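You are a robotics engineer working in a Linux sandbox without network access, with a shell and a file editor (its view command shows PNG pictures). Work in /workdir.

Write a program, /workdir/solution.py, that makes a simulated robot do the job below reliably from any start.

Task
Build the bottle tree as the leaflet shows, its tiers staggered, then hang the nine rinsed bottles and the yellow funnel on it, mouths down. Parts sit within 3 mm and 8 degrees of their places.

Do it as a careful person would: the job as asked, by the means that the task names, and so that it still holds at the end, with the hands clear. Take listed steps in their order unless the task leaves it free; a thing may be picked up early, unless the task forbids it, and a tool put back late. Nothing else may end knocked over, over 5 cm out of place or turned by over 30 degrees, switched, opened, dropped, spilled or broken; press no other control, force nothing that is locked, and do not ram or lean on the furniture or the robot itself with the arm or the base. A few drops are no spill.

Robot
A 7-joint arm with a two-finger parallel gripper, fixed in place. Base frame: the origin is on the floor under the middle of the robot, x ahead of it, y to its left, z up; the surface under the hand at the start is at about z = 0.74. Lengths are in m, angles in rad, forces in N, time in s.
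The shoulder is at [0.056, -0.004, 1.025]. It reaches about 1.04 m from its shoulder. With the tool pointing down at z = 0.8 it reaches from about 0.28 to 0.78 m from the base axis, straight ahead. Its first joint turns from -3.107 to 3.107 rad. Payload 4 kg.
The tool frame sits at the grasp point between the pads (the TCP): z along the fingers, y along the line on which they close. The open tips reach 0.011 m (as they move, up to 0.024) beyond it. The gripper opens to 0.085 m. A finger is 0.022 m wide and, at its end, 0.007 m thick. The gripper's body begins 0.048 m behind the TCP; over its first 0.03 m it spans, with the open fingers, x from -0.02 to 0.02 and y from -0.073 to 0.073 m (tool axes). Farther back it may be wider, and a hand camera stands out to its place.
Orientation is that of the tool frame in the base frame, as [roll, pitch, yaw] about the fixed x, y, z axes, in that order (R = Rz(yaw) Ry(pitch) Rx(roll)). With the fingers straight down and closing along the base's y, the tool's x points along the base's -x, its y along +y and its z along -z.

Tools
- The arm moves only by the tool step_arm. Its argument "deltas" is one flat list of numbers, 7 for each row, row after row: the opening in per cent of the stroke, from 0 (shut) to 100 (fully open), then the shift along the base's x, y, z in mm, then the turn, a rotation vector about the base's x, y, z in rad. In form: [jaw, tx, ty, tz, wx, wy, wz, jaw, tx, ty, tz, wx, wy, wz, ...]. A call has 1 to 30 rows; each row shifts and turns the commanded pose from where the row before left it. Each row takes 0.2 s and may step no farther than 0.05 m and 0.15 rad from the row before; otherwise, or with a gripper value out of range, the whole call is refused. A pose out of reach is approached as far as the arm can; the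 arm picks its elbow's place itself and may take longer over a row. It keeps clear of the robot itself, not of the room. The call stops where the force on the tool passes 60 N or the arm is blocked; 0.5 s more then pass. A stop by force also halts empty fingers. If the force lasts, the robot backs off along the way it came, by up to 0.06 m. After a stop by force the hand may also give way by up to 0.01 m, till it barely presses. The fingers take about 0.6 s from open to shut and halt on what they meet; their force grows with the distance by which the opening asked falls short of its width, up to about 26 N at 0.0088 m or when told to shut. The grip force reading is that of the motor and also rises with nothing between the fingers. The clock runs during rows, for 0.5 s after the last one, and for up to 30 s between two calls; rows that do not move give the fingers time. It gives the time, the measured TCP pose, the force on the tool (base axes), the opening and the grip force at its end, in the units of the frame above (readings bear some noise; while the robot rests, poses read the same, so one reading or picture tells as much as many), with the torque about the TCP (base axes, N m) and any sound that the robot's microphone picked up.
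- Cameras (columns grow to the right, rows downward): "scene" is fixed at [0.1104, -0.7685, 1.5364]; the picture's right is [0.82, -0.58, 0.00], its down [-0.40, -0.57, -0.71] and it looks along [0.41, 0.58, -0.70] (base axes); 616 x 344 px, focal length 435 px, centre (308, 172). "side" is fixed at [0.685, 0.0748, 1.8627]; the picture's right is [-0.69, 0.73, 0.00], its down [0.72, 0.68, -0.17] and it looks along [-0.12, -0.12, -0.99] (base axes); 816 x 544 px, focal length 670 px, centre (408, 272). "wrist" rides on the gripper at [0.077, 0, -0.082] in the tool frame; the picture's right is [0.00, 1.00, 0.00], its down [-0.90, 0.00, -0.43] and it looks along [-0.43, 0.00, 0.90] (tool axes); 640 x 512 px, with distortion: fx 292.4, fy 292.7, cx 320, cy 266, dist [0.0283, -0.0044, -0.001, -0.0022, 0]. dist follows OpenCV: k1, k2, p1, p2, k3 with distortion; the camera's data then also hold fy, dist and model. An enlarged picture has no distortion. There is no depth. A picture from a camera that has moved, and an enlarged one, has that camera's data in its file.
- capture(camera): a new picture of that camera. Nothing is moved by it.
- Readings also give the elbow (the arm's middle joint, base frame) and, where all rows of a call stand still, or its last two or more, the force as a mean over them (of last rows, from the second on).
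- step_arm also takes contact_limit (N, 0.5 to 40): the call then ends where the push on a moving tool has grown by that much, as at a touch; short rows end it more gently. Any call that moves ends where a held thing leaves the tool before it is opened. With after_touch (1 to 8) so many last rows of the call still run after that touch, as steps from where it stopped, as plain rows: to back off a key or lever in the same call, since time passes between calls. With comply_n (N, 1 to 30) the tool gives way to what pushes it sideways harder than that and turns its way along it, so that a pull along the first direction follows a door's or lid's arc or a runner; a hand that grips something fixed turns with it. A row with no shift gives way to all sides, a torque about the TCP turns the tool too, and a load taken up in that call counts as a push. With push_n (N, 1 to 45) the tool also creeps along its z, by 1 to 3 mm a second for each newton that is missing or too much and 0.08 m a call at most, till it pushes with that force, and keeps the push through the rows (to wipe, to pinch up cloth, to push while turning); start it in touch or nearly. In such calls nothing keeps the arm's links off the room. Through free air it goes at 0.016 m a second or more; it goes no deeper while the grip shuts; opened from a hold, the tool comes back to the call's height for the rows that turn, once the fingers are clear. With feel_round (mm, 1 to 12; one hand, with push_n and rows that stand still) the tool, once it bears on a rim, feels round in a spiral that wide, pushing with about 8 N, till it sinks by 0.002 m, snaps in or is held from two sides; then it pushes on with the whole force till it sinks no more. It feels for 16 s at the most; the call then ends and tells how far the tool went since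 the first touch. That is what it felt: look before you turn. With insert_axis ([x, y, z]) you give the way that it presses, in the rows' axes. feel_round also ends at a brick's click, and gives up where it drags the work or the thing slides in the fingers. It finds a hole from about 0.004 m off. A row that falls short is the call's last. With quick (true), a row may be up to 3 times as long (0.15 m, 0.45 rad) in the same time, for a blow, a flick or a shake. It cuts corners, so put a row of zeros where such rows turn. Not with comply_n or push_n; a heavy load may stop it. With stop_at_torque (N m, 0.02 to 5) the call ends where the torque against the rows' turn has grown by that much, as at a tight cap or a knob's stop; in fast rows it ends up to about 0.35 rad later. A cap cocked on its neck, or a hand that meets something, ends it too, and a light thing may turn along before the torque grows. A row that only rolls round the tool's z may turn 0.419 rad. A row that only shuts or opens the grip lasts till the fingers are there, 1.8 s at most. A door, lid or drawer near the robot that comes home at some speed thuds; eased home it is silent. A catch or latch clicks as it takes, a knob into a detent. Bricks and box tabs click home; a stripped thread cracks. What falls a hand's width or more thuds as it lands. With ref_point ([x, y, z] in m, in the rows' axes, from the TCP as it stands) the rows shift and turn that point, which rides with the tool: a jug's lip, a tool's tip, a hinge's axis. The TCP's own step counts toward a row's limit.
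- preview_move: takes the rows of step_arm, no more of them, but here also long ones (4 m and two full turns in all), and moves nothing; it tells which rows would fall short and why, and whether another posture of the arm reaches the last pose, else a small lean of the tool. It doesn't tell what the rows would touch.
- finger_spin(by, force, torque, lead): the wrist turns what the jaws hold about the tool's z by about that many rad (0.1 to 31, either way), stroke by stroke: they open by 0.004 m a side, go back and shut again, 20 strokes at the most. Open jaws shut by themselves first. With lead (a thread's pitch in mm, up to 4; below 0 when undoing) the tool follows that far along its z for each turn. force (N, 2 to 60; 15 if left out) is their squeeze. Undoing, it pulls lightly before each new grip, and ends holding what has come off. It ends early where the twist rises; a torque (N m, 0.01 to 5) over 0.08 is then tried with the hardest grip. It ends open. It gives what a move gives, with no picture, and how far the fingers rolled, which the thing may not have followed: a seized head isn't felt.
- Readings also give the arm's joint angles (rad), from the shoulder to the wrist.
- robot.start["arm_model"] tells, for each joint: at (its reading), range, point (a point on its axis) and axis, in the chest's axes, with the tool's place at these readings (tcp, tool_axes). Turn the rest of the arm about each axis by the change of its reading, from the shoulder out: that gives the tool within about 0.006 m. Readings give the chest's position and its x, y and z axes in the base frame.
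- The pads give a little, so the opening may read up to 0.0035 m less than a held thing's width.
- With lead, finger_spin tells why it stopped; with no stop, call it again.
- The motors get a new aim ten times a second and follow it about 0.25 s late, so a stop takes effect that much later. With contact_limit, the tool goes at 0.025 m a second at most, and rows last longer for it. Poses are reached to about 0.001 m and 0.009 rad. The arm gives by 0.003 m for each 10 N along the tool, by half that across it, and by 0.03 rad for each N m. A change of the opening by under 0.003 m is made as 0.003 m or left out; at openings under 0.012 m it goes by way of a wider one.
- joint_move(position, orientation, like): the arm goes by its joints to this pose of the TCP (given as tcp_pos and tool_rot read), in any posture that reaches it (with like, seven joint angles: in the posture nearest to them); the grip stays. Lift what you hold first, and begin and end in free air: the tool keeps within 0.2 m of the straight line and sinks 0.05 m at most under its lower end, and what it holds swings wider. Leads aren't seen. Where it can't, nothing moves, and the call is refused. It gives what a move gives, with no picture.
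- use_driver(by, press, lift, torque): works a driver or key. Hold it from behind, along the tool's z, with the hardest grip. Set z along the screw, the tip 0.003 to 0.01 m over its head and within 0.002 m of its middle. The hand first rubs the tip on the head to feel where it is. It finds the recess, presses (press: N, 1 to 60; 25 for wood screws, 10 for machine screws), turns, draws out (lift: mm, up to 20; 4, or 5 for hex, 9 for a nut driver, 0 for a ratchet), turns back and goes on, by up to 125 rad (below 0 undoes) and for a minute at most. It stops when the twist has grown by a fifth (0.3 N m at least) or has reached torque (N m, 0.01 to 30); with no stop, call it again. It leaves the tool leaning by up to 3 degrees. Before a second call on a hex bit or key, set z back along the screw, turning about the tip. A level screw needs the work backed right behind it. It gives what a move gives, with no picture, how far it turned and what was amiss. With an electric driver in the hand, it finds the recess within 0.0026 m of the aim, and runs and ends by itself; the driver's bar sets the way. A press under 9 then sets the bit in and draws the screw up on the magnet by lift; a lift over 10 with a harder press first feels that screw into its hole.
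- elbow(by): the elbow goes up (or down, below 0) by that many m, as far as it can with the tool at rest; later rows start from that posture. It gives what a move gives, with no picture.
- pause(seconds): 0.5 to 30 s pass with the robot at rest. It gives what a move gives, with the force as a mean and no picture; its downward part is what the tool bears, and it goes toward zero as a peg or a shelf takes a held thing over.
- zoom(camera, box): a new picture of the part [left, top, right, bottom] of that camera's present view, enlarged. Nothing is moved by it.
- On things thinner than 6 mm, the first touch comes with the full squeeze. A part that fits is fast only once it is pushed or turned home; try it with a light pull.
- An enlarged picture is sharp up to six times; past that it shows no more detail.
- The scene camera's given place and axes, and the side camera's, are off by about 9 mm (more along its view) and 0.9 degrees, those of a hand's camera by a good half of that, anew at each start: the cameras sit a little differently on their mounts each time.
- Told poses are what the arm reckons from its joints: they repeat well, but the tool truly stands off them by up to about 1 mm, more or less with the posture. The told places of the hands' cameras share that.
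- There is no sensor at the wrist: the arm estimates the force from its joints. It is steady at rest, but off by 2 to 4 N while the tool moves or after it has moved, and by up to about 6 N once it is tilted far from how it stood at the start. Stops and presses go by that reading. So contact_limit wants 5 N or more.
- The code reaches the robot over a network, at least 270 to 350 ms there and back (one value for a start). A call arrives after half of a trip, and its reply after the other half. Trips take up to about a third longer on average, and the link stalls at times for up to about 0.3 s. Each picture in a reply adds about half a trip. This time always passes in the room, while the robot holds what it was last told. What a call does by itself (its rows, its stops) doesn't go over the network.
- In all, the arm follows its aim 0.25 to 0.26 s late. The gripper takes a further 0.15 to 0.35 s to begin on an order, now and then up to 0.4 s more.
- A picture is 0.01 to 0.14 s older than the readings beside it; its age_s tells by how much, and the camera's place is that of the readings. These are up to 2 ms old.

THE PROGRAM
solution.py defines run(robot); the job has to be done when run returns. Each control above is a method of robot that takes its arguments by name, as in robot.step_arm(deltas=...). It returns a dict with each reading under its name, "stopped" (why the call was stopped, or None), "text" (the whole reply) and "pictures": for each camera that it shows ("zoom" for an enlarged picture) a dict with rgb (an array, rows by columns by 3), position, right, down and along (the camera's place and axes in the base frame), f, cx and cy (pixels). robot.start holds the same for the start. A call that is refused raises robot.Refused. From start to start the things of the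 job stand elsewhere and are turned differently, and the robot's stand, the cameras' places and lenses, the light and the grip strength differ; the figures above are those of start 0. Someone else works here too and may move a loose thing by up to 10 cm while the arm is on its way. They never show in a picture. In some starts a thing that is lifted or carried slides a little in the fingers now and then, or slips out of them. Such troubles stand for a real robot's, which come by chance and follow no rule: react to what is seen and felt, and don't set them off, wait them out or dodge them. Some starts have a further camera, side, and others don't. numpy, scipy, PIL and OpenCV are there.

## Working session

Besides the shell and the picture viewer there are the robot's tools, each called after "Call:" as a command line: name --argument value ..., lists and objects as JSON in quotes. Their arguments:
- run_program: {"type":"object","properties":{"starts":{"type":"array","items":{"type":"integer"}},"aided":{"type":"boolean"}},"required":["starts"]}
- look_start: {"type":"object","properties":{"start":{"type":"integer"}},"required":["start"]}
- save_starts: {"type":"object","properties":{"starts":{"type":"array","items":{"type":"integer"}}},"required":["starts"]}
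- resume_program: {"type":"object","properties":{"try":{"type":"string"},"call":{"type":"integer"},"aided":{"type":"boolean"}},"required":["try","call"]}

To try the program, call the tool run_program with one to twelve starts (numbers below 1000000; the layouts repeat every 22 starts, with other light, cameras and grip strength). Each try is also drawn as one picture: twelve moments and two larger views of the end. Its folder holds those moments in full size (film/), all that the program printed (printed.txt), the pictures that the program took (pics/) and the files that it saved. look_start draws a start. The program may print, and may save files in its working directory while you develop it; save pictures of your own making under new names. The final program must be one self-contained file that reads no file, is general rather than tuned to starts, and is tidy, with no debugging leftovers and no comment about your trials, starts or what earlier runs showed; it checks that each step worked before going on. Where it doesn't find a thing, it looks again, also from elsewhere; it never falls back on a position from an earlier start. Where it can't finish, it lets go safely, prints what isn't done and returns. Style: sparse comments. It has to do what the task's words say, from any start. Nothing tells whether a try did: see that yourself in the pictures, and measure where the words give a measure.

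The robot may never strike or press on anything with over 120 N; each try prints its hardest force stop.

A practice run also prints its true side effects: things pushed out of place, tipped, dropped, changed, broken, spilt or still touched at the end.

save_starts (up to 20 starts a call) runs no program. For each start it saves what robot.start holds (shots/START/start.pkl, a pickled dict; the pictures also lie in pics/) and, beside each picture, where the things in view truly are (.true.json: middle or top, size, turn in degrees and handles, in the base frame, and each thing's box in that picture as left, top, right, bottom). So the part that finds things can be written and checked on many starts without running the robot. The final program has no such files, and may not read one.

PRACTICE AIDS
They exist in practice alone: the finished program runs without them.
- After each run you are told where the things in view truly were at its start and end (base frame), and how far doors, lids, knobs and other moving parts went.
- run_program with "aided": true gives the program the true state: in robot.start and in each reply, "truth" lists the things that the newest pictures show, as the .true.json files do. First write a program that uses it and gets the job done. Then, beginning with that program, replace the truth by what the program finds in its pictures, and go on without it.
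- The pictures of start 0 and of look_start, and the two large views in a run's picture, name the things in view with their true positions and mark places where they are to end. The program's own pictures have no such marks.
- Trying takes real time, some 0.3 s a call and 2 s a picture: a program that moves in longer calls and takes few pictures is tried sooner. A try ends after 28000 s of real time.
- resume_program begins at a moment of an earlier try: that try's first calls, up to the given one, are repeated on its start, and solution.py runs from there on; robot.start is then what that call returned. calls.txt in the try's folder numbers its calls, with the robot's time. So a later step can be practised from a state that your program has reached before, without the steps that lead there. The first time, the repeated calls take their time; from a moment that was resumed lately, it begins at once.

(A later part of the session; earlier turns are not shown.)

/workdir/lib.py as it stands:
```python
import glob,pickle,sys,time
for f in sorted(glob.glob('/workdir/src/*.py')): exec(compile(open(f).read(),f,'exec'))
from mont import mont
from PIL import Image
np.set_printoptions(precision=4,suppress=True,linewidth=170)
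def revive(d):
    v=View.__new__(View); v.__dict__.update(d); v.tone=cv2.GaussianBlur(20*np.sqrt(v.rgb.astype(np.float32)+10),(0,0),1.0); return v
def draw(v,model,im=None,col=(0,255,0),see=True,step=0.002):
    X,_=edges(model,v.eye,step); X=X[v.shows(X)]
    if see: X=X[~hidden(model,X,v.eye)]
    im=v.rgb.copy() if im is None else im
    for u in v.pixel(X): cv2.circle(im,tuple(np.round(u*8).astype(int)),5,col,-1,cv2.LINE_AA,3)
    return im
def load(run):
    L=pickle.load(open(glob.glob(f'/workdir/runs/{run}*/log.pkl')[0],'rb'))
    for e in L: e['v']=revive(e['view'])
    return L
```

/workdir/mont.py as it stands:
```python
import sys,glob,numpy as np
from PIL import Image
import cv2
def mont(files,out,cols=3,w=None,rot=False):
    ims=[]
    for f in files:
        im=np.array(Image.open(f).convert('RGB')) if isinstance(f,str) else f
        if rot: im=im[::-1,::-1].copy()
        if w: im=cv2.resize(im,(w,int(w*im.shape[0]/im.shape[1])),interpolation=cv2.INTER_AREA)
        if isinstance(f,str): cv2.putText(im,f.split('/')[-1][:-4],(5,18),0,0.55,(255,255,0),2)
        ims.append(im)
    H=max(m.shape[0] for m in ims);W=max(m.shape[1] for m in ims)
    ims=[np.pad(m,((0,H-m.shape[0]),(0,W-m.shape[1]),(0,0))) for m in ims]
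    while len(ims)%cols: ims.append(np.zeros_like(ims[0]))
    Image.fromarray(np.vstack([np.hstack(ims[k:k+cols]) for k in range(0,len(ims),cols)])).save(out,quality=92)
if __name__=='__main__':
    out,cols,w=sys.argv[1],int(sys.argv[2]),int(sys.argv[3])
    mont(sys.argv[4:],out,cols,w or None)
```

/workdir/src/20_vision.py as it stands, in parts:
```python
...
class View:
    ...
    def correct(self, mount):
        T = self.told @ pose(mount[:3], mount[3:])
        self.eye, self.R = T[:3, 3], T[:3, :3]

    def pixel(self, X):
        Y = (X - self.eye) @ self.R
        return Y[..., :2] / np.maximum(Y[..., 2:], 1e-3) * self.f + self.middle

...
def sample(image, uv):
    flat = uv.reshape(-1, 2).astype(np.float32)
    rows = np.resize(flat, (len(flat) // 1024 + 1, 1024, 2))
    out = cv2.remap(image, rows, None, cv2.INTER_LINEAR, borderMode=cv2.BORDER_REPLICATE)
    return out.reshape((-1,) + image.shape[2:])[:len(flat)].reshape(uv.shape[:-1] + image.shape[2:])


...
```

```bash
cd /workdir; for i in 10 11 12 9; do grep -E "^(variant|on|   true)" runs/011_start$i/notes.txt | paste - - - ; done | sed 's/None//; s/variant//' | sort | cut -c1-130; echo; grep -A4 -E "^(tier|spike) plan" runs/011_start8/notes.txt | grep -v plan | head -40; tail -22 runs/011_start12/notes.txt | head -8; grep -B3 -A4 "slid bottle \[-1.6" runs/011_start10/printed.txt; grep -E "grip 0.03|slid bottle" runs/011_start1[01]/notes.txt | cut -d: -f2 | tr '\n' ';'; dmesg 2>/dev/null | tail -3
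```

```text
 (-0.0015, 0)	on [ 1.1 -0.8 -1.5] [-0.6  2.1  2.4] 	   true [ 7.3 -3.4  0.1] 128
 (-0.0015, 0)	on [ 1.5 -0.3 -1.1] [-0.2  0.5  0.3] 	   true [ 7.8 -2.1 -0.4] 129
 (-0.0015, 0)	on [ 2.1  0.1 -1.8] [-0.2  2.8  1.5] 	   true [ 7.3 -0.7  0.8] 128
 (-0.0015, 0)	on [-0.5  0.2 -1.4] [-0.4 -1.9  6.9] 	   true [ 6.   0.3 -0.9] 127
 (-0.0015, 0)	on [-0.6  0.5  0.1] [-0.5 -2.3  2.7] 	   true [ 4.2  0.5 -0.4] 129
 (-0.0015, 0)	on [-0.6 -0.1 -0.2] [-0.5 -3.2  2.8] 	   true [ 6.1 -3.   1. ] 128
 (0.001, 0)	on [ 0.9 -0.1 -1.5] [-1.2 -1.2  0. ] 	   true [ 8.6  1.6 -0.7] 128
 (0.001, 0)	on [-0.7 -0.2 -0.3] [ 0.6 -1.2  0.6] 	   true [4.2 1.3 0.5] 130
 (0.001, 0)	on [0.2 0.1 0.1] [ 0.   1.7 -1.4] 	   true [ 9.  -2.9  0.6] 128
 (0.001, 0.07)	on [ 3.1  2.3 -3.6] [ 0.6  0.8 -0.6] 	   true [ 6.3  0.8 -0.2] 129
 (0.001, 0.07)	on [ 4.4  2.4 -3.7] [1.5 0.1 1.8] 	   true [ 7.1 -1.3 -0.1] 129
 (0.001, 0.07)	on [ 4.7  0.9 -5.1] [-0.9  0.6  1.9] 	   true [ 6.   0.9 -2.3] 129
 (0.001, 0.07)	on [-4.9 -1.6 -4.1] [-0.5 -0.6  0.1] 	   true [ 4.1 -1.7 -1. ] 130
 (0.004, 0)	on [ 0.5 -1.6  2.5] [-0.3 -1.  -1.2] 	   true [ 5.8 -1.5 -0.7] 129
 (0.004, 0)	on [-0.1 -2.4  1.2] [-1.3  0.1  0.4] 	   true [ 5.3  1.5 -0.5] 130
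 (0.004, 0)	on [-1.1 -2.7  0.7] [-2.  -2.6  1.5] 	   true [ 6.6 -3.5 -1.6] 130
 (0.004, 0)	on [2.  1.2 0.6] [0.6 1.5 0.2] 	   true [7.3 1.8 1.8] 129
 (0.004, 0)	on [3.3 1.2 2.5] [-0.1  2.1  2.3] 	   true [6.3 0.  1.7] 129
 (0.004, 0.07)	on [ 4.1 -5.7 -1.9] [-2.2 -3.2  0.7] 	   true [ 7.9  0.5 -1.5] 127
 (0.004, 0.07)	on [ 6.9 -2.8 -2.2] [-0.2  0.9  0. ] 	   true [ 6.6 -0.8 -0.4] 129
 (0.004, 0.07)	on [-5.2  3.9 -1.8] [-1.6  0.9 -1.3] 	   true [ 5.1 -2.2  0.5] 130
 (0.004, 0.07)	on [-6.4  4.  -3.5] [ 1.4 -0.2  1.5] 	   true [8.  5.2 1. ] 128
 (0.01, 0)	on [-0.3  7.1  5.9] [-0.6 -0.6  1.2] 	   true [ 6.1 -0.4  2.4] 130
 (0.01, 0)	on [-5.3 -3.   6.1] [-0.3  1.   1.1] 	   true [ 6.5  2.3 -0.5] 129
 (0.01, 0)	on [-6.8 -1.2  5.9] [-2.8 -2.3  1.1] 	   true [ 7.1 -1.7 -0.9] 128

fit [-0.8  0.6  0. ] 0.74
grip 0.02
slid tier [-0.7 -0.5 -0.8] -0.2 0.02
held [ 1.1 -0.8 -2.5 -5.5  1.8  1.1] 0.77 top [ 0.  -0.8  0.2  0.   0.  -5.9] 0.9
--
fit [-0.8  0.6  0. ] 0.73
grip 0.02
slid tier [-0.1  0.5 -1. ] -0.2 0.02
held [ 0.4 -0.  -2.1 -8.2 -4.4  4.4] 0.73 top [ 0.2 -0.4  0.4 -0.   0.   1.6] 0.8
--
fit [-1.8  0.2  0. ] 0.72
grip 0.02
held [ 1.  -1.   2.7 -2.2 -1.1  2.7] 0.75 top [-0.4 -0.2  0.3 -0.  -0.   0.6] 0.83
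seat [-0.1 -0.1  0. ] [-1.5 -0.5  2.4] None
--
fit [-0.3  0.6  0. ] 0.79
grip 0.0361
held [  0.1  -0.1  -0.6  -0.5 -56.3   0.2] 0.9 top [-0.3 -0.5  0.  -0.  -0.  -5.2] 0.83
seat [ 0.3  0.8 -0.9] [-2.4 -0.1  2.1] None
bottle plan 0.43
grip 0.0375
hang 4 2 roll 240 cost 0.0 tilt 55
slid bottle [0.2 0.9 1.5] 0.1 0.0375
variant (-0.0015, 0)
on [-0.5  0.2 -1.4] [-0.4 -1.9  6.9] None
   true [ 6.   0.3 -0.9] 127
bottle plan 0.21
slid bottle [-1.6 -0.6 -1.5] -3.0 0.0364
time_s: 543.8
grip 0.036;grip 0.0376;slid bottle [ 0.1 -0.3 -0.4] -0.2 0.0376;grip 0.0376;slid bottle [ 0.2  1.1 -0.7] 0.1 0.0368;grip 0.0372;grip 0.0372;slid bottle [ 0.3 -1.  -0.1] 0.2 0.0372;grip 0.0376;slid bottle [ 0.8 -0.5 -0.4] -0.0 0.0376;grip 0.0376;slid bottle [ 0.5  0.3 -0.1] -0.2 0.0376;grip 0.0376;slid bottle [ 0.9 -0.2  0.1] -0.1 0.0376;grip 0.0364;slid bottle [-1.3  0.4 -0.1] -0.1 0.0364;grip 0.0364;slid bottle [-0.4  0.2  0.4] 0.2 0.0364;grip 0.036;grip 0.038;slid bottle [1.  0.3 1.1] -0.1 0.038;grip 0.038;slid bottle [ 0.4  0.3 -0.5] -0.1 0.038;grip 0.0376;slid bottle [ 1.4 -0.  -0.6] -0.0 0.0376;grip 0.038;slid bottle [ 1.2  0.5 -0.5] -0.0 0.0376;grip 0.0368;grip 0.0372;slid bottle [-0.5  2.1  1. ] 0.1 0.0372;
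```

```bash
cd /workdir && tail -9 runs/011_start12/notes.txt; tail -12 runs/011_start12/calls.txt | tr '\n' ';'; cat > t1.py <<'E'
exec(open('lib.py').read())
L=load('011_start12'); M=load('011_start7')
F=[e for e in L if e['tag']=='pick funnel']
for e in F[:3]: print([T[:3,3] for k,T in e['loose']],e['T'][:3,3],e['width'])
print([e['tag'] for e in M])
mont([e['v'].rgb for e in F[:2]]+[L[1]['v'].rgb,L[2]['v'].rgb]+[M[-1]['v'].rgb,M[2]['v'].rgb],'pics/a.jpg',3,500)
E
python3 t1.py
```

```text
   true [8.  5.2 1. ] 128
funnel plan 0.28
funnel plan 0.26
funnel plan 0.26
funnel plan 0.26
funnel plan 0.26
funnel plan 0.26
funnel plan 0.26
funnel plan 0.26
293 560.6 s step_arm;294 562.6 s step_arm;295 564.2 s step_arm;296 565.8 s step_arm;297 567.4 s step_arm;298 569.1 s step_arm;299 569.4 s zoom;300 570.8 s step_arm;301 572.8 s step_arm;302 574.6 s step_arm;303 576.5 s step_arm;304 578.1 s step_arm;[array([ 0.6679, -0.6204,  0.7395])] [ 0.6469 -0.5844  0.8732] 0.0347
[array([ 0.6648, -0.6186,  0.7395])] [ 0.6433 -0.5826  0.8733] 0.0347
[array([ 0.6634, -0.6146,  0.7395])] [ 0.6423 -0.5777  0.8746] 0.0347
['survey', 'survey', 'survey', 'survey', 'survey', 'survey', 'survey', 'survey', 'survey', 'pick spacer', 'seat', 'top', 'pick tier', 'seat', 'lost', 'lost', 'lost']
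```

View /workdir/pics/a.jpg

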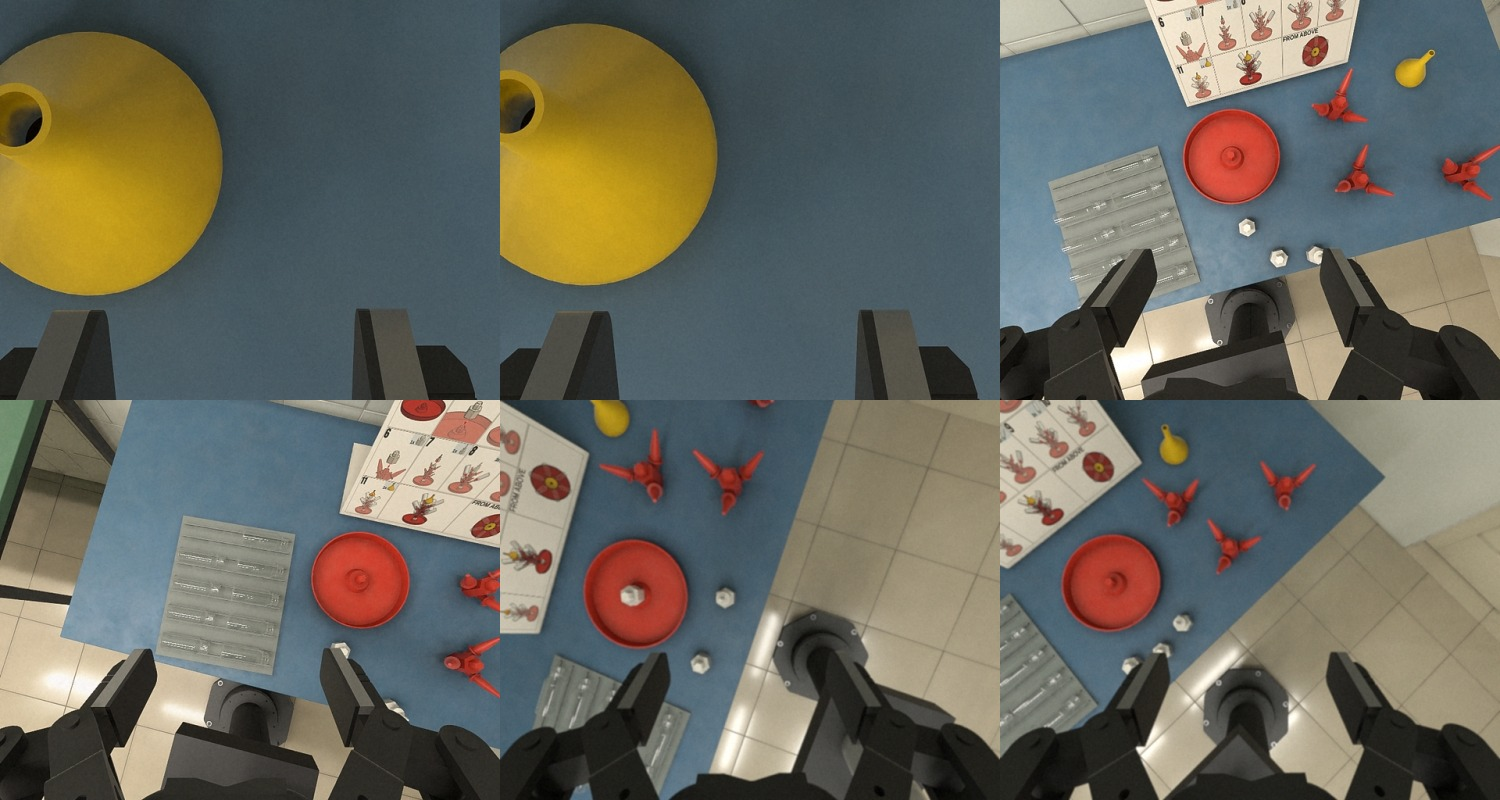

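```bash
cd /workdir && cat > t1.py <<'E'
exec(open('lib.py').read())
ims=[]
for r in sorted(glob.glob('runs/01[01]*/log.pkl')+glob.glob('runs/009*/log.pkl')):
    L=pickle.load(open(r,'rb')); name=r.split('/')[1]
    e=L[1]; v=revive(e['view']); v.correct(L[-1]['mount']); im=cv2.GaussianBlur(v.rgb,(0,0),.8).astype(float)+4
    def st(P):
        c=sample(im.astype(np.float32),v.pixel(np.array(P))); return f"{np.median(c,0).round().astype(int)} b/r {np.percentile(c[:,2]/c[:,0],[3,97]).round(2)}"
    B=np.array([t['centre'] for t in e['truth'] if t['name']=='rinsed bottle']); d=np.array([t['centre'] for t in e['truth'] if t['name']=='drip dish'][0])
    S=[np.array(t['centre'])+[x,y,0.004] for t in e['truth'] if t['name']=='white spacer' for x in(-.01,0,.01) for y in(-.01,0,.01)]
    blue=im[im[...,2]>1.1*im[...,0]]
    print(name[4:],'table',np.median(blue,0).round(),np.percentile(blue[:,2]/blue[:,0],[10,50,90]).round(2),'mat',st(B.mean(0)+np.random.uniform(-.08,.08,(300,3))*[1,1,0]),'white',st(S))
E
python3 t1.py
```

```text
start0 table [ 85. 104. 116.] [1.27 1.36 1.42] mat [141 139 126] b/r [0.88 0.92] white [211 197 178] b/r [0.83 0.86]
start1 table [ 92. 117. 141.] [1.41 1.51 1.57] mat [150 151 149] b/r [0.98 1.01] white [225 215 209] b/r [0.9  0.96]
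start2 table [ 82. 102. 114.] [1.29 1.38 1.43] mat [140 139 126] b/r [0.89 0.94] white [216 204 186] b/r [0.83 0.88]
start3 table [ 81. 100. 112.] [1.29 1.37 1.43] mat [136 135 123] b/r [0.89 0.92] white [212 202 184] b/r [0.81 0.88]
start4 table [ 89. 114. 133.] [1.37 1.48 1.54] mat [148 151 143] b/r [0.96 0.98] white [232 225 212] b/r [0.9  0.95]
start5 table [ 75. 100. 122.] [1.51 1.62 1.68] mat [124 131 131] b/r [1.03 1.07] white [209 209 206] b/r [0.97 1.  ]
start6 table [ 92. 121. 139.] [1.41 1.51 1.57] mat [150 158 149] b/r [0.98 1.  ] white [240 241 230] b/r [0.91 1.  ]
start10 table [ 82. 102. 114.] [1.3  1.4  1.46] mat [140 141 128] b/r [0.91 0.93] white [207 197 180] b/r [0.82 0.88]
start12 table [ 92. 116. 130.] [1.3  1.4  1.46] mat [152 153 140] b/r [0.85 0.94] white [228 220 201] b/r [0.83 0.91]
start7 table [66. 86. 97.] [1.37 1.46 1.52] mat [110 114 105] b/r [0.94 0.96] white [174 171 156] b/r [0.86 0.91]
```

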